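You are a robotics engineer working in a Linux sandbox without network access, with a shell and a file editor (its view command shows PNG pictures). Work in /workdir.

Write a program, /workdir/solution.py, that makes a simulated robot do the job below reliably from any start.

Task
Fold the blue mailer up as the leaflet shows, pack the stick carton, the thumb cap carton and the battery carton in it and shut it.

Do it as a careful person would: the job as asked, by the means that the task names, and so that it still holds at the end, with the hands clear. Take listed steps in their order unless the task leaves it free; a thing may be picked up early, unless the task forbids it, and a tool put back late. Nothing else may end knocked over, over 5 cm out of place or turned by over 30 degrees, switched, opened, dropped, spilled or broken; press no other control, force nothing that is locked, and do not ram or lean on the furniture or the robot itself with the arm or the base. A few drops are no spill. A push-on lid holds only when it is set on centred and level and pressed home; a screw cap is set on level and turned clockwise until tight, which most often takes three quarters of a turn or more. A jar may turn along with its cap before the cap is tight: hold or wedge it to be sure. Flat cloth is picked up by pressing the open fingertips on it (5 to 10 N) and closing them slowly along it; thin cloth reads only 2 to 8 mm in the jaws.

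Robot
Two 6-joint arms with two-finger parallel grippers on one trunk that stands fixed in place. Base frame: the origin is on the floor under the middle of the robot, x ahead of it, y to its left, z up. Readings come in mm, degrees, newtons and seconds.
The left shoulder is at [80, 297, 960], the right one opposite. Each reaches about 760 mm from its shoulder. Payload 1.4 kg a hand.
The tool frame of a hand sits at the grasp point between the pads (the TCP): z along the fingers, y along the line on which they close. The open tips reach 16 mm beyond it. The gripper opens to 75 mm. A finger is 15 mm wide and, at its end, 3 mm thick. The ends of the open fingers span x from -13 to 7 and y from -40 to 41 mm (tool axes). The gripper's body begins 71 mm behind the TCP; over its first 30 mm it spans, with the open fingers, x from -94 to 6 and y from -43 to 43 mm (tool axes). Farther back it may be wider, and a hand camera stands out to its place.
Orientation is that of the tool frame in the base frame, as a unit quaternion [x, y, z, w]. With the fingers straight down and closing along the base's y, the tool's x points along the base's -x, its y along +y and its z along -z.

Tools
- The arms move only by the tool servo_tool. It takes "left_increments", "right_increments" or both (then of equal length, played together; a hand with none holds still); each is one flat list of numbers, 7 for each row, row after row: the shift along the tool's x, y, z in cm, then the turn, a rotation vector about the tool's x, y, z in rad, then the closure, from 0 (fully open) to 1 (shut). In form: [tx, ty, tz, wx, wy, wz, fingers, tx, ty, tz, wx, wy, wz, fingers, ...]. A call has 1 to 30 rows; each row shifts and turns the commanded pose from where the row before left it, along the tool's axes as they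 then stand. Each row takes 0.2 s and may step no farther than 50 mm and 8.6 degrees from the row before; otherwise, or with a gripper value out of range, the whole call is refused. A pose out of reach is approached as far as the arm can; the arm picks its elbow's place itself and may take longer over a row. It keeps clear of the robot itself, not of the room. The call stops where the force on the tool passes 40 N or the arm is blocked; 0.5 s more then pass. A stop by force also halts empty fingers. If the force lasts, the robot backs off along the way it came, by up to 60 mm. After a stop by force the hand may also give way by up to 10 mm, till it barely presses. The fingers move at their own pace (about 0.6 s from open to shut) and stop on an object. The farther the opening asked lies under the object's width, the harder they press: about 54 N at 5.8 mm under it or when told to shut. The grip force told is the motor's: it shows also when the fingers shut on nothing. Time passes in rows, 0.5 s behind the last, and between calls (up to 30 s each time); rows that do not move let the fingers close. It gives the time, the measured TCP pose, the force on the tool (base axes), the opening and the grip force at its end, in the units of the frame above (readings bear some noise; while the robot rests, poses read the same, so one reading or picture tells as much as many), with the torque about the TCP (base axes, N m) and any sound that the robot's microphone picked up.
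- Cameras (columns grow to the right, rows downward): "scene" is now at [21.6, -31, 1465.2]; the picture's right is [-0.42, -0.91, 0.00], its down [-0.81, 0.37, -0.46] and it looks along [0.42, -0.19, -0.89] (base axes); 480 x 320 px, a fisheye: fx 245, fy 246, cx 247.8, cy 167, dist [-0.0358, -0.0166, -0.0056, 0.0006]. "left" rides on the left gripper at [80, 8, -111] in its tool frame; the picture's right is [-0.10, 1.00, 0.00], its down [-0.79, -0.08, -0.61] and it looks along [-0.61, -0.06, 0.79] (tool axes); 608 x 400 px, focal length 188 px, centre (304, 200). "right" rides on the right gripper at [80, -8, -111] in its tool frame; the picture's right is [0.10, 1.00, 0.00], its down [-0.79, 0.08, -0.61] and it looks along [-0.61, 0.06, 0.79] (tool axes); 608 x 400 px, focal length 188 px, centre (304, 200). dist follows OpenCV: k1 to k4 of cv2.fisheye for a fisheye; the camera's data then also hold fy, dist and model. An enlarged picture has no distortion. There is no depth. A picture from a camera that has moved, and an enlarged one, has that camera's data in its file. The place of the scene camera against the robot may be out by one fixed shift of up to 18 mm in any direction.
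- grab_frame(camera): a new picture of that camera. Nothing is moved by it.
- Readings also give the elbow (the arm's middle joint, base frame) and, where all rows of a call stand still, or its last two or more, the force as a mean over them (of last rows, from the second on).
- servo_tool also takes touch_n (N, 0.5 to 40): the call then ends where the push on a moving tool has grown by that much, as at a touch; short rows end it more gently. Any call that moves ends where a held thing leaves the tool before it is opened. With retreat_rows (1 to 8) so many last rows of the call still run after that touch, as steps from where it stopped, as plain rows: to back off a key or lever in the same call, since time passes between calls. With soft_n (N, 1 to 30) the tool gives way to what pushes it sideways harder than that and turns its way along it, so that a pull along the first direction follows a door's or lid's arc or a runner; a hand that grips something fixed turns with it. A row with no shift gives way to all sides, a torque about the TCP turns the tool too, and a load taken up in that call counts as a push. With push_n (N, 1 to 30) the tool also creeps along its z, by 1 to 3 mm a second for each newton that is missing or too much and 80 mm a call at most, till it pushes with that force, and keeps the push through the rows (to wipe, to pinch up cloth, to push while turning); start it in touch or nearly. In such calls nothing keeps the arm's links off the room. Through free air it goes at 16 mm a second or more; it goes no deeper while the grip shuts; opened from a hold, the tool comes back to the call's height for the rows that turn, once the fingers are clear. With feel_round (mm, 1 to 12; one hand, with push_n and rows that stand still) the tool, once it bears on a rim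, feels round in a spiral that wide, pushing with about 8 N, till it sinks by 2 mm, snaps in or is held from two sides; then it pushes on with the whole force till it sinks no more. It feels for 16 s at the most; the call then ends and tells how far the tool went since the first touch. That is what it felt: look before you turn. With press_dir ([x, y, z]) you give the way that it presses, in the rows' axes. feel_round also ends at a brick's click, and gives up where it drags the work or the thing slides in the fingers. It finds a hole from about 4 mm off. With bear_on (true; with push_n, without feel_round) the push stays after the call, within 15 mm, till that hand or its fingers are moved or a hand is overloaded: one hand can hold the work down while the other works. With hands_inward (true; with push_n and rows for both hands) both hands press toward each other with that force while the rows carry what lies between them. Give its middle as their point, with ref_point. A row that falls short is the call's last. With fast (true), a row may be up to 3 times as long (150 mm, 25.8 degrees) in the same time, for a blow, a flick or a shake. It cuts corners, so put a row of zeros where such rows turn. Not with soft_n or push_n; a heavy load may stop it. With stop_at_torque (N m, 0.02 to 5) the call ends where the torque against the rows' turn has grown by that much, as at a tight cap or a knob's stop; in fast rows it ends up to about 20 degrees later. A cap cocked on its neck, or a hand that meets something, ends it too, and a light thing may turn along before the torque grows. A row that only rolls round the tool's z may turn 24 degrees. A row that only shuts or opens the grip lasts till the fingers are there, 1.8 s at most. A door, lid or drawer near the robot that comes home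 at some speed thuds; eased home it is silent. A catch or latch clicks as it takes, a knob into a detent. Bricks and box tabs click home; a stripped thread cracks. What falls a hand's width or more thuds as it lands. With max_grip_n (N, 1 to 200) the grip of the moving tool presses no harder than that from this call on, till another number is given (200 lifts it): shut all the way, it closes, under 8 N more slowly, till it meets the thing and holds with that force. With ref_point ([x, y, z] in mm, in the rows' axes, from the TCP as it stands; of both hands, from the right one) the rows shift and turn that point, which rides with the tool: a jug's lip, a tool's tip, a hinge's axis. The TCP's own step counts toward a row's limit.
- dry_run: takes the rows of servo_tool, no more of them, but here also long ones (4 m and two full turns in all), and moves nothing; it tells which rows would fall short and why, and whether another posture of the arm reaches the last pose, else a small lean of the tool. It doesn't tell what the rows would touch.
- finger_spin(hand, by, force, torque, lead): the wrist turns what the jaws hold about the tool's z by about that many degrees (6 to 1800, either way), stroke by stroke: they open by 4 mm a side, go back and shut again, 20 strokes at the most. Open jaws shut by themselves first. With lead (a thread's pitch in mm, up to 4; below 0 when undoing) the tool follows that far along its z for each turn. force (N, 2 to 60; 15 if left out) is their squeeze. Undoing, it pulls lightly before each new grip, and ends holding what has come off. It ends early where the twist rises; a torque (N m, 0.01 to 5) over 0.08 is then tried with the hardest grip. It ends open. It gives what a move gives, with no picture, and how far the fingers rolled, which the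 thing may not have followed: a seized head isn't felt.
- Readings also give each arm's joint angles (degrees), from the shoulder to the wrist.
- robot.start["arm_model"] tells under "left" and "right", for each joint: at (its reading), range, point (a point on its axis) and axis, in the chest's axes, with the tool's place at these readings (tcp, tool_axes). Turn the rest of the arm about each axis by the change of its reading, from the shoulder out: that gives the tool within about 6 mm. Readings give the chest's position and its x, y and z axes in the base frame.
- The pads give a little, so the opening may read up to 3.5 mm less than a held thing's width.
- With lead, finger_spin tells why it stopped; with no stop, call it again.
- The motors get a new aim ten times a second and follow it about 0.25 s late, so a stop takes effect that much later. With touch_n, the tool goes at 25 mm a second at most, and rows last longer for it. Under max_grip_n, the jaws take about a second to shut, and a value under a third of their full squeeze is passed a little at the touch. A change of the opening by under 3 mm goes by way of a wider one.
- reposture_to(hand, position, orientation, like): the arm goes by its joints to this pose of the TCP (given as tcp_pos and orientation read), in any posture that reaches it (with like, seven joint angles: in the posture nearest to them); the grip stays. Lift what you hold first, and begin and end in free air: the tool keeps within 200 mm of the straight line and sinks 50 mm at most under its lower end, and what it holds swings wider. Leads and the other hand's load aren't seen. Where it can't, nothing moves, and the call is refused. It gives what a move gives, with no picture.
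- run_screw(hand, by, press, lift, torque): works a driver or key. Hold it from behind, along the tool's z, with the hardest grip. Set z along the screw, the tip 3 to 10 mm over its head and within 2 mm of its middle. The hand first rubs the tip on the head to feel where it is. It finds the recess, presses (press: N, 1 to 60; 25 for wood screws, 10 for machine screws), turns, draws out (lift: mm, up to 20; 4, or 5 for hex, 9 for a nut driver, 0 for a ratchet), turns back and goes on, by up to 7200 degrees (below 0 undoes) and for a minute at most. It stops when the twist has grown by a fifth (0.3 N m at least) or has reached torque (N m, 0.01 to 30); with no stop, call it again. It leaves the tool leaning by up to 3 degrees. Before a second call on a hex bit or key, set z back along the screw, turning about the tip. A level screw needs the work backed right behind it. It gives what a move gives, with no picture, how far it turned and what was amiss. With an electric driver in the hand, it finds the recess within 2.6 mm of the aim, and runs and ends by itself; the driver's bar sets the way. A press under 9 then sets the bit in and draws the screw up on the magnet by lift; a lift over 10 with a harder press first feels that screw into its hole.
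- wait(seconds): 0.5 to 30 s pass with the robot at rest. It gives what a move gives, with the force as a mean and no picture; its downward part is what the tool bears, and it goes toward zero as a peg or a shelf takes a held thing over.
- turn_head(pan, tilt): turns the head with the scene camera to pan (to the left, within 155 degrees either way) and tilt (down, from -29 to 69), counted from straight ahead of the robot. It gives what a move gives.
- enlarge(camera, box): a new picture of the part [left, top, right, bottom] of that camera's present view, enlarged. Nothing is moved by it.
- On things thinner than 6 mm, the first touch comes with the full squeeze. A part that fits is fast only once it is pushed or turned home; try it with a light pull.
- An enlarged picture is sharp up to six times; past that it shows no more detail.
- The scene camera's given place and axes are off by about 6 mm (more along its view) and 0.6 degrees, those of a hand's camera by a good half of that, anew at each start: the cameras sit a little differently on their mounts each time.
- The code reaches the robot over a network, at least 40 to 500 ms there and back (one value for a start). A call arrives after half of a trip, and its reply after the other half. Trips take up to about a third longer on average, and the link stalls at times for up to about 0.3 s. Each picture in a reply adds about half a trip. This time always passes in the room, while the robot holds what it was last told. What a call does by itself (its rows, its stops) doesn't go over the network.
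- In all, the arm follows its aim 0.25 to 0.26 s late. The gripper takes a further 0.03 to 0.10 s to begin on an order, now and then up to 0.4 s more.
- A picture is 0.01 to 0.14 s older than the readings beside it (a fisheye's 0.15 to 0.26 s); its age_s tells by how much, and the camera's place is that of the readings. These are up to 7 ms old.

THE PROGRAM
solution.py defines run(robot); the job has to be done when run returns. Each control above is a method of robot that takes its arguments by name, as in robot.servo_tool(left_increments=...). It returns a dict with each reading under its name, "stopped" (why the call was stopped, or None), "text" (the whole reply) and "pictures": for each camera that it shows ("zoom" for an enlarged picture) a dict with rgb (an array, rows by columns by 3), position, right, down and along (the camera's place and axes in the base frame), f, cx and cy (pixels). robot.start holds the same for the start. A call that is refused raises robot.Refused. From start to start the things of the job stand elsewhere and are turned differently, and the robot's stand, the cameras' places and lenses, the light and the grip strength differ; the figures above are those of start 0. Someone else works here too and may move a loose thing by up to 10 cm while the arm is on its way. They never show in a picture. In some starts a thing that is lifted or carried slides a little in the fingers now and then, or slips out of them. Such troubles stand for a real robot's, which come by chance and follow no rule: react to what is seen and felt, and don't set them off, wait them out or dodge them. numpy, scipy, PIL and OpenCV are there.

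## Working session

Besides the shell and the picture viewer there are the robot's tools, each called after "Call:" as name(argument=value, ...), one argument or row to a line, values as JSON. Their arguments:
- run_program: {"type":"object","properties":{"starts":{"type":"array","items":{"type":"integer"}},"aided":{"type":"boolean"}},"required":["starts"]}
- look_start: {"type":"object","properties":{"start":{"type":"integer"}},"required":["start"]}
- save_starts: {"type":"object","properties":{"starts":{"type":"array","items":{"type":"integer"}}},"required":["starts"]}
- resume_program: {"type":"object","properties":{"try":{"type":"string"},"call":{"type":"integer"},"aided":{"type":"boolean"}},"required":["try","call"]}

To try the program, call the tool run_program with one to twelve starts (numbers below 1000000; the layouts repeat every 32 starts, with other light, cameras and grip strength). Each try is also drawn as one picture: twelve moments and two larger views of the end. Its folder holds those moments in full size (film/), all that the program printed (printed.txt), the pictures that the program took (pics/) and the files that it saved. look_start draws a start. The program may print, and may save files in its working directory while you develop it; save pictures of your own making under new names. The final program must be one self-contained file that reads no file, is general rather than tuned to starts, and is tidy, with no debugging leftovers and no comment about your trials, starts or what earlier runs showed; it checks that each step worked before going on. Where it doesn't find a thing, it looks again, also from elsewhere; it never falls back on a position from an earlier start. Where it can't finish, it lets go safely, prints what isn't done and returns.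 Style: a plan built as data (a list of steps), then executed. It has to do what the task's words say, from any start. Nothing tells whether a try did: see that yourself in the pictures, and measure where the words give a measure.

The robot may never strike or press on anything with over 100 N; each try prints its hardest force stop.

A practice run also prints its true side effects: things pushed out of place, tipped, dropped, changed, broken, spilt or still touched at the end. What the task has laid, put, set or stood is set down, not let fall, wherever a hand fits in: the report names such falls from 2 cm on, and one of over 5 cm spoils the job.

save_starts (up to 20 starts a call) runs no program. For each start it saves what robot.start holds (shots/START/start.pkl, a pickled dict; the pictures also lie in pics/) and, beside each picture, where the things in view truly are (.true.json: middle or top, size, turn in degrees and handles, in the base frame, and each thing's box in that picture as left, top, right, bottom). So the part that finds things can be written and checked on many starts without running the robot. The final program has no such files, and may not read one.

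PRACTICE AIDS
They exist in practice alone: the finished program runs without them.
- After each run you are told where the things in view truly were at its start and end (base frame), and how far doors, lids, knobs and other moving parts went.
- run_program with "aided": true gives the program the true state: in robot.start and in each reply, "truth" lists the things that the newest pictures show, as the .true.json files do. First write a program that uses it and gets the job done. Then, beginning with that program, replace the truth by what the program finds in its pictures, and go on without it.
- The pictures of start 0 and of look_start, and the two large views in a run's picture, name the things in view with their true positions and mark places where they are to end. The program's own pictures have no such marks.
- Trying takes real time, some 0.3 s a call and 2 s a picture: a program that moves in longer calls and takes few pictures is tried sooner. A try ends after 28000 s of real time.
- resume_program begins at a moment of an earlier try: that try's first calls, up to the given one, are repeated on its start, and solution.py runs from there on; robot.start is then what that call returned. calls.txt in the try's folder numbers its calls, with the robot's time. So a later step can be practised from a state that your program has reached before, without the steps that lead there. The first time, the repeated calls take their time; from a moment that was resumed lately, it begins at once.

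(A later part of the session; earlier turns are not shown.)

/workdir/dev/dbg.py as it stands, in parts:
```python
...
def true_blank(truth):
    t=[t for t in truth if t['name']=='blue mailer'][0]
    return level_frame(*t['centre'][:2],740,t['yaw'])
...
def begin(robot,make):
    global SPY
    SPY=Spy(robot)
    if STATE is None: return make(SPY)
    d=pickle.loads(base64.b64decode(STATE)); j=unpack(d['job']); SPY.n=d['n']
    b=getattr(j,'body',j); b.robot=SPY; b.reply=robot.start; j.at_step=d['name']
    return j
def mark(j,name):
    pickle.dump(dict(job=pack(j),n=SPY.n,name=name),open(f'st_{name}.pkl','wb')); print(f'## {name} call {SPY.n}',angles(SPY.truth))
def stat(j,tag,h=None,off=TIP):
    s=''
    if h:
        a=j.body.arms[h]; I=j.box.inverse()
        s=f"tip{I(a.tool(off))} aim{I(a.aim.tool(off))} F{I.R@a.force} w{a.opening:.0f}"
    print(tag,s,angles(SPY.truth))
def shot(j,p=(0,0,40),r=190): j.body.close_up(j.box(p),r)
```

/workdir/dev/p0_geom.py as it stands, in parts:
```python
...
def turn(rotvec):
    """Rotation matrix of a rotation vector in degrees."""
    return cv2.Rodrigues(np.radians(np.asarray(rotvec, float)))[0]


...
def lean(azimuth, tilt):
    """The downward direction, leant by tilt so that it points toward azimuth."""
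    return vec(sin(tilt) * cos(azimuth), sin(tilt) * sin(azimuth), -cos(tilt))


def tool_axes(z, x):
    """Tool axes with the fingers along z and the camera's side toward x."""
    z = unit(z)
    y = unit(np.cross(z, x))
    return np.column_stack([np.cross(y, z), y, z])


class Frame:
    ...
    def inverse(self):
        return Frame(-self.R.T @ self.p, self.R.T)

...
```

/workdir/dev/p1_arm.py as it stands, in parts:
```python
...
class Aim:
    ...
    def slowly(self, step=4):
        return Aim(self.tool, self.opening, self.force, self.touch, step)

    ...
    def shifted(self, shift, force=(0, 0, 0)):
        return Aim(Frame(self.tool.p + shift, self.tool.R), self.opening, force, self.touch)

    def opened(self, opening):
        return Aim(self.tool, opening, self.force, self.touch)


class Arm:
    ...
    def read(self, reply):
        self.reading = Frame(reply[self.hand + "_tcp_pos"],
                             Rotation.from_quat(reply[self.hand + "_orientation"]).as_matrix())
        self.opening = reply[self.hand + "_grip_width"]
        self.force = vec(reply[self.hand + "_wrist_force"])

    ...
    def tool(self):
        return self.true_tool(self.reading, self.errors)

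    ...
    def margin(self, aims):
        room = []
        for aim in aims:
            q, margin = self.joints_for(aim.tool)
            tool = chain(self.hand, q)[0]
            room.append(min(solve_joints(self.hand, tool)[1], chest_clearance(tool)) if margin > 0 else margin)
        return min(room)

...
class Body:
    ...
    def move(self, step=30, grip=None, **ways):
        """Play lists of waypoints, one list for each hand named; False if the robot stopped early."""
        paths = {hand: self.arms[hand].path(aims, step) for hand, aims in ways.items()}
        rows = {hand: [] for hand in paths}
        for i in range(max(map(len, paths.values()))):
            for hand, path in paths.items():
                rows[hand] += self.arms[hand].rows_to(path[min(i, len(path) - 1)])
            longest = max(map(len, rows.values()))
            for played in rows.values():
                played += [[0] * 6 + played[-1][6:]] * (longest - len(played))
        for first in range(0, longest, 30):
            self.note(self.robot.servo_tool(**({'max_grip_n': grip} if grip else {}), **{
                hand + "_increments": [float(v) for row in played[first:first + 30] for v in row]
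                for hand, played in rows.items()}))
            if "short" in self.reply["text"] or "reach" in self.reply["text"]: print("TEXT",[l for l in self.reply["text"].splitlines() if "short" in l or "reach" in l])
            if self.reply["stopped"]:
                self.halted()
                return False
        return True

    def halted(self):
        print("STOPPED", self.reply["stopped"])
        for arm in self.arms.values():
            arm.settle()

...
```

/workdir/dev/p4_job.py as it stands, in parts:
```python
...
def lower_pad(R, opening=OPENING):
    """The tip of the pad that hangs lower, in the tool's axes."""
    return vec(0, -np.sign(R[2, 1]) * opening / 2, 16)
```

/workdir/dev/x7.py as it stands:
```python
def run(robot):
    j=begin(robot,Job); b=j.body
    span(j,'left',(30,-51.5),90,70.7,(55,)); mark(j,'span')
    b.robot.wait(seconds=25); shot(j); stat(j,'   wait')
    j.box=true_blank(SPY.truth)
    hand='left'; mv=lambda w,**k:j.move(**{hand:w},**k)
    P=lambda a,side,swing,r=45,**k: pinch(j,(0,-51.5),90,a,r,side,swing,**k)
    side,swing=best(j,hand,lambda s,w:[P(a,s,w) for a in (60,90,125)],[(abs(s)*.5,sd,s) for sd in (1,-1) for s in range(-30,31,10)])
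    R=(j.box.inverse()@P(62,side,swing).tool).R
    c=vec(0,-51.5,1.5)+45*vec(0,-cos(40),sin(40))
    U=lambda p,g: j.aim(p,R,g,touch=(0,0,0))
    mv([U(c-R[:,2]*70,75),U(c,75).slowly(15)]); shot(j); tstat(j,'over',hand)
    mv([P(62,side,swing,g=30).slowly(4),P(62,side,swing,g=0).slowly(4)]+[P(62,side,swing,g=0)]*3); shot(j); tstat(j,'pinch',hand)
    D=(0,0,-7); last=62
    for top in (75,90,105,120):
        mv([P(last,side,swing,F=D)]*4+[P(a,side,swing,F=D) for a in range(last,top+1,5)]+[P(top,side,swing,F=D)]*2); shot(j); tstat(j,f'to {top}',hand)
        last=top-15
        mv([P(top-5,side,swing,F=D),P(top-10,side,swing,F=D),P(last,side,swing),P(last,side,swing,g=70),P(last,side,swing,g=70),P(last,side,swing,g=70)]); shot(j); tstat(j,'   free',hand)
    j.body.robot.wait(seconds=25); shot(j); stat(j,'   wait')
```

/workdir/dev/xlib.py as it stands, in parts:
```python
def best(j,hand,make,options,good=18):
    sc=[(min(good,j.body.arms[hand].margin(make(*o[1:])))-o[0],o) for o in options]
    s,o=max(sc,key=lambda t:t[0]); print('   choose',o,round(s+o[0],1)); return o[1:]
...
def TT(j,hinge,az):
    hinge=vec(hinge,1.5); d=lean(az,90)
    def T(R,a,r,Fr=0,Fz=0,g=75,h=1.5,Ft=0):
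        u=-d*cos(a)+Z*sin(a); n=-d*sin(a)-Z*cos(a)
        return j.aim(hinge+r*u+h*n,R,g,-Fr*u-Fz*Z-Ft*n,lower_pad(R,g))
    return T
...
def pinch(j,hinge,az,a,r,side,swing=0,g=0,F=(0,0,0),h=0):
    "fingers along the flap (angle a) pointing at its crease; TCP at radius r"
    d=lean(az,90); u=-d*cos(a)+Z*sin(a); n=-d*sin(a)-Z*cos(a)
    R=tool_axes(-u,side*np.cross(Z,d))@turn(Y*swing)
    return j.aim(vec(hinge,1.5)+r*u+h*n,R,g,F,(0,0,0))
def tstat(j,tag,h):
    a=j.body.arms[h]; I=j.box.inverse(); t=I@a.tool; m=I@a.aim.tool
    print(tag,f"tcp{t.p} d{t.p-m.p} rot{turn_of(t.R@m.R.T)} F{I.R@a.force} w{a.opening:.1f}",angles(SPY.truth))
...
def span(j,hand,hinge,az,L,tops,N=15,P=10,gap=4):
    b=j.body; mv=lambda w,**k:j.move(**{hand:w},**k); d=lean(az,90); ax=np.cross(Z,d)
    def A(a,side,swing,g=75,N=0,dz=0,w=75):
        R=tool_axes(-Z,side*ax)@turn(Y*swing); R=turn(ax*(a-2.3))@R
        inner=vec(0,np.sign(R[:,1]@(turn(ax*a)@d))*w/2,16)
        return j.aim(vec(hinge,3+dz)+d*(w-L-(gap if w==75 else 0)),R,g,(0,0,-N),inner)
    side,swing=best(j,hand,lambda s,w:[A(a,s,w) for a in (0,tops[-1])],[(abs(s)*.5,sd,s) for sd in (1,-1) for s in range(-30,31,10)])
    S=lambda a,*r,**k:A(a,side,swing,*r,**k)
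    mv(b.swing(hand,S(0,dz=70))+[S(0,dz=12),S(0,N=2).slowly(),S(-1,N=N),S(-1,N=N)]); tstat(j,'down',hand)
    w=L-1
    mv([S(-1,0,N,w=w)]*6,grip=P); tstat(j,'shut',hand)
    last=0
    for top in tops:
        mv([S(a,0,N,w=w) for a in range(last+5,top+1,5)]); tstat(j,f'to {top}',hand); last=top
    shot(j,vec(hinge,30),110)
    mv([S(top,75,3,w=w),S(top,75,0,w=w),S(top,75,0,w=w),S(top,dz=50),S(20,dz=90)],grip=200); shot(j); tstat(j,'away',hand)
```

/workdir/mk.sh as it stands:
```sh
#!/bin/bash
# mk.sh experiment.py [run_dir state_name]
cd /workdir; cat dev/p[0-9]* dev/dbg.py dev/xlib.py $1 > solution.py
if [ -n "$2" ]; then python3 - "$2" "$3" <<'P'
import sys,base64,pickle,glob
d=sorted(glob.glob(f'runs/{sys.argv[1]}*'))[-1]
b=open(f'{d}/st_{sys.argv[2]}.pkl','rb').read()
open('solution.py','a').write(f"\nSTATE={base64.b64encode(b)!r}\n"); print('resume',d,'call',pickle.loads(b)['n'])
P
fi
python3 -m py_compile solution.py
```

```bash
cd /workdir
python3 - <<'P'
s=open('dev/p1_arm.py').read()
a=s.index('            if "short" in');b=s.index('            if self.reply["stopped"]:')
s=s[:a]+s[b:]
s=s.replace('if self.reply["stopped"]:','if self.reply["stopped"] or "out of reach" in self.reply["text"]:')
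s=s.replace('print("STOPPED", self.reply["stopped"])','print("STOPPED", self.reply["stopped"] or [l for l in self.reply["text"].splitlines() if "reach" in l])')
open('dev/p1_arm.py','w').write(s)
s=open('dev/xlib.py').read()
s=s.replace("S(top,dz=50),S(20,dz=90)]","S(top-15,dz=30),S(0,dz=70)]")
open('dev/xlib.py','w').write(s)
s=open('dev/x7.py').read()
s=s.replace("    b.robot.wait(seconds=25); shot(j); stat(j,'   wait')\n","",1).replace("62","48").replace("(60,90,125)","(48,90,125)").replace("cos(40),sin(40)","cos(25),sin(25)").replace("last=top-15","last=top-25").replace("P(top-10,","P(top-15,")
s=s.replace("mv([U(c-R[:,2]*70,75),U(c,75).slowly(15)])","c=c+vec(0,8,10); mv([U(c-R[:,2]*70,60),U(c,60).slowly(15)])")
open('dev/x7.py','w').write(s)
P
./mk.sh dev/x7.py 014 cal
```

```text
resume runs/014_start11 call 34
```

Call:
resume_program(
  try="runs/014_start11",
  call=34,
  aided=true,
)

```text
start 11: the program ran to its end; ended at 152 s after 29 calls; force stops 0; side effects: none; picture: runs/026_start11/film.png
truly, at the start (base frame, mm): blue mailer middle [407.0, 59.0, 741.0], turned -83.0 degrees; stick carton middle [381.0, -243.0, 748.0], turned 163.0 degrees; blue mailer inside top [411.0, 59.0, 743.0], turned -83.0 degrees; thumb cap carton middle [583.0, -174.0, 748.0], turned 2.0 degrees; battery carton middle [354.0, -139.0, 748.0], turned -106.0 degrees; blue mailer front wall middle [321.0, 48.0, 741.0], turned to 0.0 degrees (shut 90.0, open 0.0); blue mailer right front ear middle [336.0, -59.0, 741.0], turned to -0.0 degrees (shut 90.0, open 0.0); blue mailer left front ear middle [308.0, 155.0, 741.0], turned to -0.0 degrees (shut 90.0, open 0.0); blue mailer right inner wall middle [432.0, -140.0, 741.0], turned to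 -0.0 degrees (shut 90.0, open 0.0); blue mailer right wall top middle [428.0, -103.0, 741.0], turned to -0.0 degrees (shut 90.0, open 0.0); blue mailer right outer wall middle [423.0, -64.0, 741.0], turned to -0.0 degrees (shut 90.0, open 0.0); blue mailer left outer wall middle [391.0, 182.0, 741.0], turned to -0.0 degrees (shut 90.0, open 0.0); blue mailer left wall top middle [386.0, 220.0, 741.0], turned to -0.0 degrees (shut 90.0, open 0.0); blue mailer back wall middle [493.0, 70.0, 741.0], turned to -0.0 degrees (shut 90.0, open 0.0); blue mailer right back ear middle [505.0, -37.0, 741.0], turned to 0.0 degrees (shut 90.0, open 0.0); blue mailer left inner wall middle [381.0, 258.0, 741.0], turned to -0.0 degrees (shut 90.0, open 0.0)
truly, at the end (base frame, mm): blue mailer middle [450.0, 18.0, 742.0], turned -81.0 degrees; stick carton middle [381.0, -243.0, 748.0], turned 163.0 degrees; blue mailer inside top [454.0, 19.0, 743.0], turned -81.0 degrees; thumb cap carton middle [583.0, -174.0, 748.0], turned 2.0 degrees; battery carton middle [354.0, -139.0, 748.0], turned -106.0 degrees; blue mailer front wall middle [380.0, 6.0, 771.0], turned to 57.6 degrees (shut 90.0, open 0.0); blue mailer left front ear middle [363.0, 113.0, 770.0], turned to 0.0 degrees (shut 90.0, open 0.0); blue mailer left outer wall middle [429.0, 140.0, 742.0], turned to 0.1 degrees (shut 90.0, open 0.0); blue mailer left wall top middle [423.0, 179.0, 742.0], turned to -0.0 degrees (shut 90.0, open 0.0); blue mailer right front ear middle [398.0, -100.0, 770.0], turned to 0.0 degrees (shut 90.0, open 0.0); blue mailer back wall middle [536.0, 32.0, 742.0], turned to 0.0 degrees (shut 90.0, open 0.0); blue mailer left inner wall middle [417.0, 216.0, 742.0], turned to -0.1 degrees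 (shut 90.0, open 0.0); blue mailer left back ear middle [516.0, 138.0, 742.0], turned to 0.5 degrees (shut 90.0, open 0.0); blue mailer right outer wall middle [470.0, -104.0, 742.0], turned to 0.1 degrees (shut 90.0, open 0.0); blue mailer right wall top middle [476.0, -143.0, 742.0], turned to -0.2 degrees (shut 90.0, open 0.0); blue mailer right back ear middle [551.0, -74.0, 742.0], turned to 0.3 degrees (shut 90.0, open 0.0)
truly, parts that move: blue mailer front wall turns from 90 (shut) to 0 (open) degrees: 0 at the start, 0 to 112.8 on the way, 57.6 at the end; blue mailer right front ear turns from 90 (shut) to 0 (open) degrees: -0 at the start, -0 to -0 on the way, 0 at the end; blue mailer left front ear turns from 90 (shut) to 0 (open) degrees: -0 at the start, -0 to -0 on the way, 0 at the end; blue mailer right inner wall turns from 90 (shut) to 0 (open) degrees: -0 at the start, -0.1 to -0 on the way, -0.1 at the end; blue mailer right wall top turns from 90 (shut) to 0 (open) degrees: -0 at the start, -0.2 to -0 on the way, -0.2 at the end; blue mailer right outer wall turns from 90 (shut) to 0 (open) degrees: -0 at the start, -0 to 0.5 on the way, 0.1 at the end; blue mailer left outer wall turns from 90 (shut) to 0 (open) degrees: -0 at the start, -0 to 0.4 on the way, 0.1 at the end; blue mailer left wall top turns from 90 (shut) to 0 (open) degrees: -0 at the start, -0 to -0 on the way, -0 at the end
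   choose (15.0, 1, -30) 4.2
down tcp[ 19.4 -94.5  16.4] d[-2.6 -5.1  1.7] rot[-0.8  0.7  0.1] F[-3.5 -3.2 24.3] w74.5 M(407,59,741) -83 t0 
shut tcp[ 18.4 -90.6  16.2] d[-3.6 -2.5  1.4] rot[-0.4  0.7  0.6] F[-4.5 -5.2 21.4] w68.0 M(407,59,742) -83 t0 
to 55 tcp[ 20.6 -59.1  39.9] d[-1.4  3.5  0.8] rot[ 1.3  0.3 -0.1] F[-0.1 -1.9 14.7] w66.9 M(407,59,741) -83 t0 FW=55
away tcp[ 22.3 -89.1  85.9] d[0.3 0.1 0.5] rot[-0.3 -0.2  0. ] F[ 1.6  1.9 -0.3] w74.9 M(411,60,742) -82 t0 FW=18
## span call 41 M(411,60,742) -82 t0 FW=18
   choose (15.0, 1, -30) 18.0
over tcp[ -4.3 -90.4  35.5] d[-4.3 -6.1  5. ] rot[ 0.3  0.4 -0.4] F[ -8.2 -11.7  17.7] w59.7 M(411,60,742) -82 t0 FW=18
pinch tcp[  8.4 -72.1  50.5] d[ 8.4  9.5 15.6] rot[ 3.1 -1.8  0.5] F[-0.3  0.3  0.3] w2.7 M(440,55,742) -80 t1 BW=1 FW=43
to 75 tcp[  9.6 -46.3  62.4] d[ 9.6 16.8 17.4] rot[ 5.2 -1.9  0.6] F[-3.4 -4.3 13.9] w2.7 M(446,52,741) -80 t0 FW=67
   free tcp[ -1.9 -76.3  39.4] d[-1.9  4.1  3.4] rot[2.1 0.2 0.5] F[-0.4  0.7  1.4] w69.9 M(444,53,741) -81 t0 FW=32
to 90 tcp[  5.4 -26.4  67.6] d[ 5.4 25.1 21.1] rot[ 5.8 -1.2  1.4] F[-4.  -2.2 17.8] w2.7 M(452,43,741) -80 t0 FW=82
   free tcp[  3.4 -68.2  51.8] d[3.4 2.3 9.5] rot[ 1.5 -0.9 -0.3] F[-0.6 -0.3  1.5] w70.3 M(452,43,742) -80 t0 FW=41
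to 105 tcp[ 9.5 -6.7 70. ] d[ 9.5 33.1 25.1] rot[ 7.4 -2.6  1.6] F[-3.3 -0.3 15.4] w2.7 M(457,31,741) -80 t0 FW=96
   free tcp[  3.7 -55.6  54.9] d[3.7 3.7 9.1] rot[ 1.9 -1.1  0.1] F[-0.7 -0.5  0.1] w69.9 M(458,31,742) -80 t0 FW=48
to 120 tcp[ 8.9  3.8 64.5] d[ 8.9 32.8 24. ] rot[ 6.5 -3.2  1.7] F[-1.8  2.  15.8] w2.7 M(449,19,741) -81 t0 FW=113
   free tcp[  2.9 -47.6  52.8] d[ 2.9 -0.   6.5] rot[ 0.8 -0.9 -0. ] F[-0.2 -0.4  1.2] w70.3 M(450,18,742) -81 t0 FW=58
   wait  M(450,18,742) -81 t0 FW=58
```

```bash
cd /workdir
cat > dev/x8.py <<'E'
def run(robot):
    j=begin(robot,Job); b=j.body
    j.box=true_blank(SPY.truth)
    hand='left'; mv=lambda w,**k:j.move(**{hand:w},**k)
    P=lambda a,side,swing,r=62,**k: pinch(j,(-10,-51.5),90,a,r,side,swing,**k)
    side,swing=best(j,hand,lambda s,w:[P(a,s,w) for a in (48,90,135)],[(abs(s)*.5,sd,s) for sd in (1,-1) for s in range(-40,31,10)])
    R=(j.box.inverse()@P(48,side,swing).tool).R
    T=TT(j,(-10,-51.5),90); off=lower_pad(R,50)
    U=lambda p: j.aim(p,R,50,touch=off)
    mv([U((-10,-135,60)),U((-10,-135,8)).slowly(12),U((-10,-105,6)).slowly(8)]); stat(j,'under',hand,off)
    mv([P(40,side,swing,g=30,h=-8).slowly(4),P(48,side,swing,g=0).slowly(4)]+[P(48,side,swing,g=0)]*3); shot(j); tstat(j,'pinch',hand)
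    D=(0,0,-7); last=48
    for top in (90,135):
        mv([P(a,side,swing,F=D) for a in range(last,top+1,5)]+[P(top,side,swing,F=D)]*2); shot(j); tstat(j,f'to {top}',hand); last=top
        print('torque',j.box.R.T@vec(b.reply['left_wrist_torque'])*100)
    mark(j,'p135')
    j.box=true_blank(SPY.truth)
    RR=tool_axes(lean(150,30),-Y); T=TT(j,(75,-51.5),90)
    def Q(a,h,F): 
        u=vec(0,-cos(a),sin(a)); n=vec(0,-sin(a),-cos(a)); return j.aim(vec(75,-51.5,1.5)+52*u+h*n,RR,0,(0,0,-F))
    print(b.arms['right'].margin([Q(130,3,0),Q(175,3,0)]))
    j.move(right=b.swing('right',Q(130,3,0).shifted(Z*70))+[Q(130,15,0),Q(130,3,4).slowly(),Q(130,3,10)]); shot(j); stat(j,'press','right')
    e=b.arms[hand].aim; mv([e.opened(15).shifted(0)]*3+[e.opened(15).shifted(-e.tool.R[:,2]*50),e.opened(15).shifted(-e.tool.R[:,2]*50+Z*50)]); shot(j); stat(j,'left off','right')
    e=b.arms[hand].aim; mv([e.shifted(vec(0,150,0))])
    for a in (145,160,175):
        j.move(right=[Q(a-10,3,10),Q(a-5,3,10),Q(a,3,10),Q(a,3,10)]); shot(j); stat(j,f'to {a}','right')
    j.move(right=[Q(178,3,18)]*2); shot(j); stat(j,'hard','right')
    j.move(right=[Q(a,3,4) for a in range(170,80,-10)]+[Q(70,15,0),Q(70,15,0).shifted(Z*80)]); shot(j); stat(j,'free','right')
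E
./mk.sh dev/x8.py 026 span
```

```text
resume runs/026_start11 call 41
```

Call:
resume_program(
  try="runs/026_start11",
  call=41,
  aided=true,
)

```text
start 11: the program ran to its end; ended at 127 s after 22 calls; force stops 0; side effects: none; picture: runs/027_start11/film.png
truly, at the start (base frame, mm): blue mailer middle [407.0, 59.0, 741.0], turned -83.0 degrees; stick carton middle [381.0, -243.0, 748.0], turned 163.0 degrees; blue mailer inside top [411.0, 59.0, 743.0], turned -83.0 degrees; thumb cap carton middle [583.0, -174.0, 748.0], turned 2.0 degrees; battery carton middle [354.0, -139.0, 748.0], turned -106.0 degrees; blue mailer front wall middle [321.0, 48.0, 741.0], turned to 0.0 degrees (shut 90.0, open 0.0); blue mailer right front ear middle [336.0, -59.0, 741.0], turned to -0.0 degrees (shut 90.0, open 0.0); blue mailer left front ear middle [308.0, 155.0, 741.0], turned to -0.0 degrees (shut 90.0, open 0.0); blue mailer right inner wall middle [432.0, -140.0, 741.0], turned to -0.0 degrees (shut 90.0, open 0.0); blue mailer right wall top middle [428.0, -103.0, 741.0], turned to -0.0 degrees (shut 90.0, open 0.0); blue mailer right outer wall middle [423.0, -64.0, 741.0], turned to -0.0 degrees (shut 90.0, open 0.0); blue mailer left outer wall middle [391.0, 182.0, 741.0], turned to -0.0 degrees (shut 90.0, open 0.0); blue mailer left wall top middle [386.0, 220.0, 741.0], turned to -0.0 degrees (shut 90.0, open 0.0); blue mailer back wall middle [493.0, 70.0, 741.0], turned to -0.0 degrees (shut 90.0, open 0.0); blue mailer right back ear middle [505.0, -37.0, 741.0], turned to 0.0 degrees (shut 90.0, open 0.0); blue mailer left inner wall middle [381.0, 258.0, 741.0], turned to -0.0 degrees (shut 90.0, open 0.0)
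truly, at the end (base frame, mm): blue mailer middle [492.0, 63.0, 742.0], turned -85.0 degrees; stick carton middle [381.0, -243.0, 748.0], turned 163.0 degrees; blue mailer inside top [496.0, 64.0, 743.0], turned -85.0 degrees; thumb cap carton middle [584.0, -175.0, 748.0], turned 2.0 degrees; battery carton middle [354.0, -139.0, 748.0], turned -106.0 degrees; blue mailer left front ear middle [400.0, 164.0, 752.0], turned to 0.0 degrees (shut 90.0, open 0.0); blue mailer front wall middle [408.0, 56.0, 753.0], turned to 18.3 degrees (shut 90.0, open 0.0); blue mailer right front ear middle [418.0, -51.0, 752.0], turned to 0.0 degrees (shut 90.0, open 0.0); blue mailer left outer wall middle [482.0, 187.0, 742.0], turned to 0.1 degrees (shut 90.0, open 0.0); blue mailer left wall top middle [479.0, 226.0, 742.0], turned to -0.0 degrees (shut 90.0, open 0.0); blue mailer right outer wall middle [503.0, -60.0, 742.0], turned to 0.0 degrees (shut 90.0, open 0.0); blue mailer right wall top middle [506.0, -99.0, 742.0], turned to 0.0 degrees (shut 90.0, open 0.0); blue mailer left inner wall middle [475.0, 263.0, 742.0], turned to -0.1 degrees (shut 90.0, open 0.0); blue mailer left back ear middle [568.0, 178.0, 742.0], turned to 0.0 degrees (shut 90.0, open 0.0); blue mailer back wall middle [579.0, 71.0, 742.0], turned to -0.0 degrees (shut 90.0, open 0.0); blue mailer right inner wall middle [509.0, -137.0, 742.0], turned to -0.0 degrees (shut 90.0, open 0.0)
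truly, parts that move: blue mailer front wall turns from 90 (shut) to 0 (open) degrees: 0 at the start, 0 to 55.2 on the way, 18.3 at the end; blue mailer right front ear turns from 90 (shut) to 0 (open) degrees: -0 at the start, -0 to -0 on the way, 0 at the end; blue mailer left front ear turns from 90 (shut) to 0 (open) degrees: -0 at the start, -0 to -0 on the way, 0 at the end; blue mailer right inner wall turns from 90 (shut) to 0 (open) degrees: -0 at the start, -0.1 to -0 on the way, -0 at the end; blue mailer right wall top turns from 90 (shut) to 0 (open) degrees: -0 at the start, -0.1 to -0 on the way, 0 at the end; blue mailer right outer wall turns from 90 (shut) to 0 (open) degrees: -0 at the start, -0 to 0.5 on the way, 0 at the end; blue mailer left outer wall turns from 90 (shut) to 0 (open) degrees: -0 at the start, -0 to 0.4 on the way, 0.1 at the end; blue mailer left wall top turns from 90 (shut) to 0 (open) degrees: -0 at the start, -0 to -0 on the way, -0 at the end
   choose (20.0, 1, -40) 13.5
STOPPED ["left hand out of reach, approached as far as the arm can: row 12 (row 12: the arm would meet the robot's body; short by 4.0 mm and 0.0 degrees)"]
under tip[ -12.7 -136.9    9.2] aim[ -12.7 -136.9    9.2] F[-0.5  0.6  2.5] w50 M(411,60,742) -82 t0 FW=18
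pinch tcp[ -6.9 -91.7  49.9] d[3.1 1.3 2.3] rot[ 0.8 -0.3 -0.1] F[-0.1  0.3 -2. ] w0.0 M(439,60,742) -81 t0 FW=23
to 90 tcp[-26.9 -65.1  42.8] d[-16.9 -13.6 -20.7] rot[-2.6  4.4  0.9] F[-1.  -2.6 -0.3] w0.0 M(464,65,742) -84 t0 FW=21
torque [ 2.  -0.3  3. ]
to 135 tcp[-20.7 -25.6  30.8] d[-10.7 -17.9 -14.5] rot[-2.9  4.7 -2. ] F[-0.9 -5.1  2.3] w0.0 M(492,63,742) -85 t0 FW=14
torque [-4.   0.6 -4. ]
## p135 call 48 M(492,63,742) -85 t0 FW=14
42.29303449759618
press tip[ 96.6 -41.1   5. ] aim[ 75.  -20.4  43.3] F[-0.4  0.4  3. ] w0 M(492,63,742) -85 t0 FW=14
STOPPED ['left hand out of reach, approached as far as the arm can: row 7 (row 7: joint 4 at its end (1 is at the shoulder); short by 36.0 mm and 1.0 degrees)']
left off tip[ 96.7 -41.2   5.1] aim[ 96.7 -41.2   5.1] F[-0.7  0.4  3.1] w0 M(492,63,742) -85 t0 FW=18
STOPPED ['left hand out of reach, approached as far as the arm can: row 1 (row 1: joint 4 at its end (1 is at the shoulder); short by 22.0 mm and 1.0 degrees)']
to 145 tip[ 97.2 -40.9   2.9] aim[ 75.  -10.6  33.8] F[ 2.1 -4.8  9.6] w0 M(492,63,742) -85 t0 FW=18
to 160 tip[ 96.5 -41.2   1.6] aim[75.  -3.7 22.1] F[ 2.5 -5.7 13.7] w0 M(492,63,742) -85 t0 FW=18
to 175 tip[ 95.  -41.6   0.6] aim[75.  0.  9.] F[ 4.2 -7.3 19.1] w0 M(492,63,742) -85 t0 FW=18
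hard tip[ 95.8 -41.9  -1.8] aim[75.   0.4  6.3] F[ 3.4 -3.4 27.9] w0 M(492,63,742) -85 t0 FW=18
free tip[ 81.9 -86.5 111.9] aim[ 75.  -83.4 125.2] F[ 1.5 -1.6 -1.3] w0 M(492,63,742) -85 t0 FW=18
```

```bash
cd /workdir
cat > dev/x9.py <<'E'
def curl(j,hand,hinge,az,L,top,N=15,P=10,gap=4,stroke=55,swings=range(-40,41,10)):
    b=j.body; mv=lambda w,**k:j.move(**{hand:w},**k); d=lean(az,90); ax=np.cross(Z,d); arm=b.arms[hand]
    def A(a,side,swing,g=75,N=0,dz=0,w=75,off=0,r=0):
        R=turn(ax*a)@tool_axes(-Z,side*ax)@turn(Y*swing)
        inner=vec(0,np.sign(R[:,1]@(turn(ax*a)@d))*w/2,16)
        return j.aim(vec(hinge,3+dz)+d*off+turn(ax*a)@Z*r,R,g,(0,0,-N),inner)
    side,swing=best(j,hand,lambda s,w:[A(a,s,w) for a in (0,stroke)]+[A(top-90,s,w,w=3,r=L-30)],[(abs(s)*.3,sd,s) for sd in (1,-1) for s in swings],10)
    S=lambda a,*r,**k:A(a,side,swing,*r,**k)
    o=75-L-gap
    mv(b.swing(hand,S(0,dz=70,off=o))+[S(0,dz=12,off=o),S(-2.3,N=2,off=o).slowly(),S(-3,N=N,off=o),S(-3,N=N,off=o)]+[S(-3,0,N,w=L-1)]*6+[S(a,0,N,w=L-1) for a in range(0,stroke+1,5)],grip=P); tstat(j,'span',hand)
    mv([S(stroke,75,8)]*2+[S(a,75,8) for a in range(stroke,-1,-5)]+[S(0,75,8)]); tstat(j,'back',hand)
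    w=L*cos(25)
    mv([S(0,0,N,w=w)]*6); tstat(j,'hook',hand); w=arm.opening
    mv([S(a,0,N,w=w) for a in range(0,stroke+1,5)]); tstat(j,'stroke',hand)
    mv([S(stroke,75,8)]*2+[S(a,75,8) for a in range(stroke,-1,-5)]+[S(0,75,8)]); tstat(j,'back',hand)
    mv([S(0,g,8,w=g).slowly(3) for g in (60,50,40,30,20,10)]+[S(0,0,8,w=3)]*3,grip=200); tstat(j,'pinch',hand)
    mv([S(a,0,8,w=3) for a in range(0,top-89,5)]); tstat(j,'top',hand); shot(j,vec(hinge,30),130)
    mv([S(a,0,3,w=3) for a in range(top-90,-6,-5)]+[S(-10,40,0,w=20,dz=5)]*3+[S(-10,40,0,w=20,dz=90)]); shot(j); tstat(j,'free',hand)
def run(robot):
    j=begin(robot,Job); b=j.body
    curl(j,'right',(164,-27),180,71,145); mark(j,'curl')
E
./mk.sh dev/x9.py 014 cal
```

```text
resume runs/014_start11 call 34
```

Call:
resume_program(
  try="runs/014_start11",
  call=34,
  aided=true,
)

```text
start 11: the program ran to its end; ended at 111 s after 11 calls; force stops 0; side effects: none; picture: runs/028_start11/film.png
truly, at the start (base frame, mm): blue mailer middle [407.0, 59.0, 741.0], turned -83.0 degrees; stick carton middle [381.0, -243.0, 748.0], turned 163.0 degrees; blue mailer inside top [411.0, 59.0, 743.0], turned -83.0 degrees; thumb cap carton middle [583.0, -174.0, 748.0], turned 2.0 degrees; battery carton middle [354.0, -139.0, 748.0], turned -106.0 degrees; blue mailer front wall middle [321.0, 48.0, 741.0], turned to 0.0 degrees (shut 90.0, open 0.0); blue mailer right front ear middle [336.0, -59.0, 741.0], turned to -0.0 degrees (shut 90.0, open 0.0); blue mailer left front ear middle [308.0, 155.0, 741.0], turned to -0.0 degrees (shut 90.0, open 0.0); blue mailer right inner wall middle [432.0, -140.0, 741.0], turned to -0.0 degrees (shut 90.0, open 0.0); blue mailer right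 wall top middle [428.0, -103.0, 741.0], turned to -0.0 degrees (shut 90.0, open 0.0); blue mailer right outer wall middle [423.0, -64.0, 741.0], turned to -0.0 degrees (shut 90.0, open 0.0); blue mailer left outer wall middle [391.0, 182.0, 741.0], turned to -0.0 degrees (shut 90.0, open 0.0); blue mailer left wall top middle [386.0, 220.0, 741.0], turned to -0.0 degrees (shut 90.0, open 0.0); blue mailer back wall middle [493.0, 70.0, 741.0], turned to -0.0 degrees (shut 90.0, open 0.0); blue mailer right back ear middle [505.0, -37.0, 741.0], turned to 0.0 degrees (shut 90.0, open 0.0); blue mailer left inner wall middle [381.0, 258.0, 741.0], turned to -0.0 degrees (shut 90.0, open 0.0)
truly, at the end (base frame, mm): blue mailer middle [408.0, 52.0, 742.0], turned -82.0 degrees; stick carton middle [381.0, -243.0, 748.0], turned 163.0 degrees; blue mailer inside top [412.0, 53.0, 743.0], turned -82.0 degrees; thumb cap carton middle [583.0, -174.0, 748.0], turned 2.0 degrees; battery carton middle [354.0, -139.0, 748.0], turned -106.0 degrees; blue mailer right inner wall middle [433.0, -122.0, 778.0], turned to 51.2 degrees (shut 90.0, open 0.0); blue mailer right wall top middle [431.0, -109.0, 744.0], turned to 21.3 degrees (shut 90.0, open 0.0); blue mailer right outer wall middle [425.0, -71.0, 742.0], turned to 0.7 degrees (shut 90.0, open 0.0); blue mailer right front ear middle [339.0, -66.0, 742.0], turned to 0.1 degrees (shut 90.0, open 0.0); blue mailer right back ear middle [508.0, -43.0, 742.0], turned to 0.1 degrees (shut 90.0, open 0.0); blue mailer front wall middle [322.0, 40.0, 742.0], turned to 0.3 degrees (shut 90.0, open 0.0); blue mailer back wall middle [495.0, 64.0, 742.0], turned to -0.0 degrees (shut 90.0, open 0.0); blue mailer right lid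 wing middle [593.0, -26.0, 742.0], turned to 0.0 degrees (shut 90.0, open 0.0); yellow lead middle [401.0, 374.0, 743.0]; black lead middle [401.0, 468.0, 743.0]; blue mailer lid middle [579.0, 76.0, 742.0], turned to 0.0 degrees (shut 90.0, open 0.0)
truly, parts that move: blue mailer front wall turns from 90 (shut) to 0 (open) degrees: 0 at the start, 0 to 0.3 on the way, 0.3 at the end; blue mailer right front ear turns from 90 (shut) to 0 (open) degrees: -0 at the start, -0 to 0.1 on the way, 0.1 at the end; blue mailer left front ear turns from 90 (shut) to 0 (open) degrees: -0 at the start, -0 to -0 on the way, 0 at the end; blue mailer right inner wall turns from 90 (shut) to 0 (open) degrees: -0 at the start, -0 to 93 on the way, 51.2 at the end; blue mailer right wall top turns from 90 (shut) to 0 (open) degrees: -0 at the start, -1.9 to 53.3 on the way, 21.3 at the end; blue mailer right outer wall turns from 90 (shut) to 0 (open) degrees: -0 at the start, -0.1 to 0.7 on the way, 0.7 at the end; blue mailer left outer wall turns from 90 (shut) to 0 (open) degrees: -0 at the start, -0 to -0 on the way, -0 at the end; blue mailer left wall top turns from 90 (shut) to 0 (open) degrees: -0 at the start, -0 to -0 on the way, -0 at the end
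   choose (6.0, 1, -20) 7.9
span tcp[171.7 -36.9  39.9] d[-0.1 -4.5 -0.4] rot[-0.9  0.1 -0.4] F[ 1.6 -0.7 14.7] w63.8 M(407,57,742) -83 t0 RIW=57 RWT=1
back tcp[208.3 -37.2  20.2] d[ 6.8 -4.7  2.2] rot[-0.9 -1.7  0.1] F[ 0.9  1.  11. ] w74.5 M(407,57,742) -82 t0 RIW=22 RWT=-1
hook tcp[203.5 -38.4  18.8] d[ 7.3 -5.9  0.7] rot[-1.  -1.9  0.3] F[ 2.2 -1.5 16.4] w64.6 M(406,55,742) -82 t0 RIW=21 RWT=-2
stroke tcp[171.  -37.1  39.1] d[ 0.8 -4.6  1.1] rot[-0.6 -0.3 -0.5] F[ 2.1 -1.  15.2] w61.2 M(406,56,742) -82 t0 RIW=74 RWT=1
back tcp[208.  -37.2  20.2] d[ 6.5 -4.7  2.1] rot[-0.5 -1.6  0.1] F[0.  1.2 9.4] w74.9 M(406,55,742) -82 t0 RIW=33
pinch tcp[175.5 -36.1  18.7] d[10.  -3.6  0.7] rot[-0.9 -2.1 -0. ] F[ 3.5 -2.1 10.3] w2.3 M(408,49,742) -82 t0 RIW=88 RWT=4
top tcp[156.7 -34.5  16.4] d[ 4.1 -2.   3.6] rot[-0.3 -0.5 -0.1] F[ 2.  -0.3  8.9] w2.3 M(408,49,742) -82 t0 RIW=93 RWT=53
free tcp[177.7 -33.3 105.6] d[ 1.2 -0.8 -0.5] rot[-0. -0.  0.] F[-0.6  0.2 -1.6] w40.3 M(408,52,742) -82 t0 RIW=51 ROW=1 RWT=21
## curl call 45 M(408,52,742) -82 t0 RIW=51 ROW=1 RWT=21
```

```bash
cd /workdir && ls dev runs && cat mk.sh
```

```text
dev:
an1.py
an2.py
an3.py
an4.py
an5.py
an6.py
base.py
dbg.py
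e1.py
e2.py
e3.py
e4.py
e5.py
e6.py
lay.py
lay2.py
off.py
p0_geom.py
p1_arm.py
p2_vision.py
p3_calib.py
p4_job.py
st.py
vis0.py
x1.py
x2.py
x3.py
x4.py
x5.py
x6.py
x7.py
x8.py
x9.py
xlib.py

runs:
002_start14
004_start14
005_start28
006_start18
007_start11
008_start11
009_start11
010_start11
011_start11
012_start11
012_start29
013_start11
014_start11
015_start11
016_start11
017_start11
018_start11
019_start11
020_start11
021_start11
022_start11
023_start11
024_start11
025_start11
026_start11
027_start11
028_start11
#!/bin/bash
# mk.sh experiment.py [run_dir state_name]
cd /workdir; cat dev/p[0-9]* dev/dbg.py dev/xlib.py $1 > solution.py
if [ -n "$2" ]; then python3 - "$2" "$3" <<'P'
import sys,base64,pickle,glob
d=sorted(glob.glob(f'runs/{sys.argv[1]}*'))[-1]
b=open(f'{d}/st_{sys.argv[2]}.pkl','rb').read()
open('solution.py','a').write(f"\nSTATE={base64.b64encode(b)!r}\n"); print('resume',d,'call',pickle.loads(b)['n'])
P
fi
python3 -m py_compile solution.py
```

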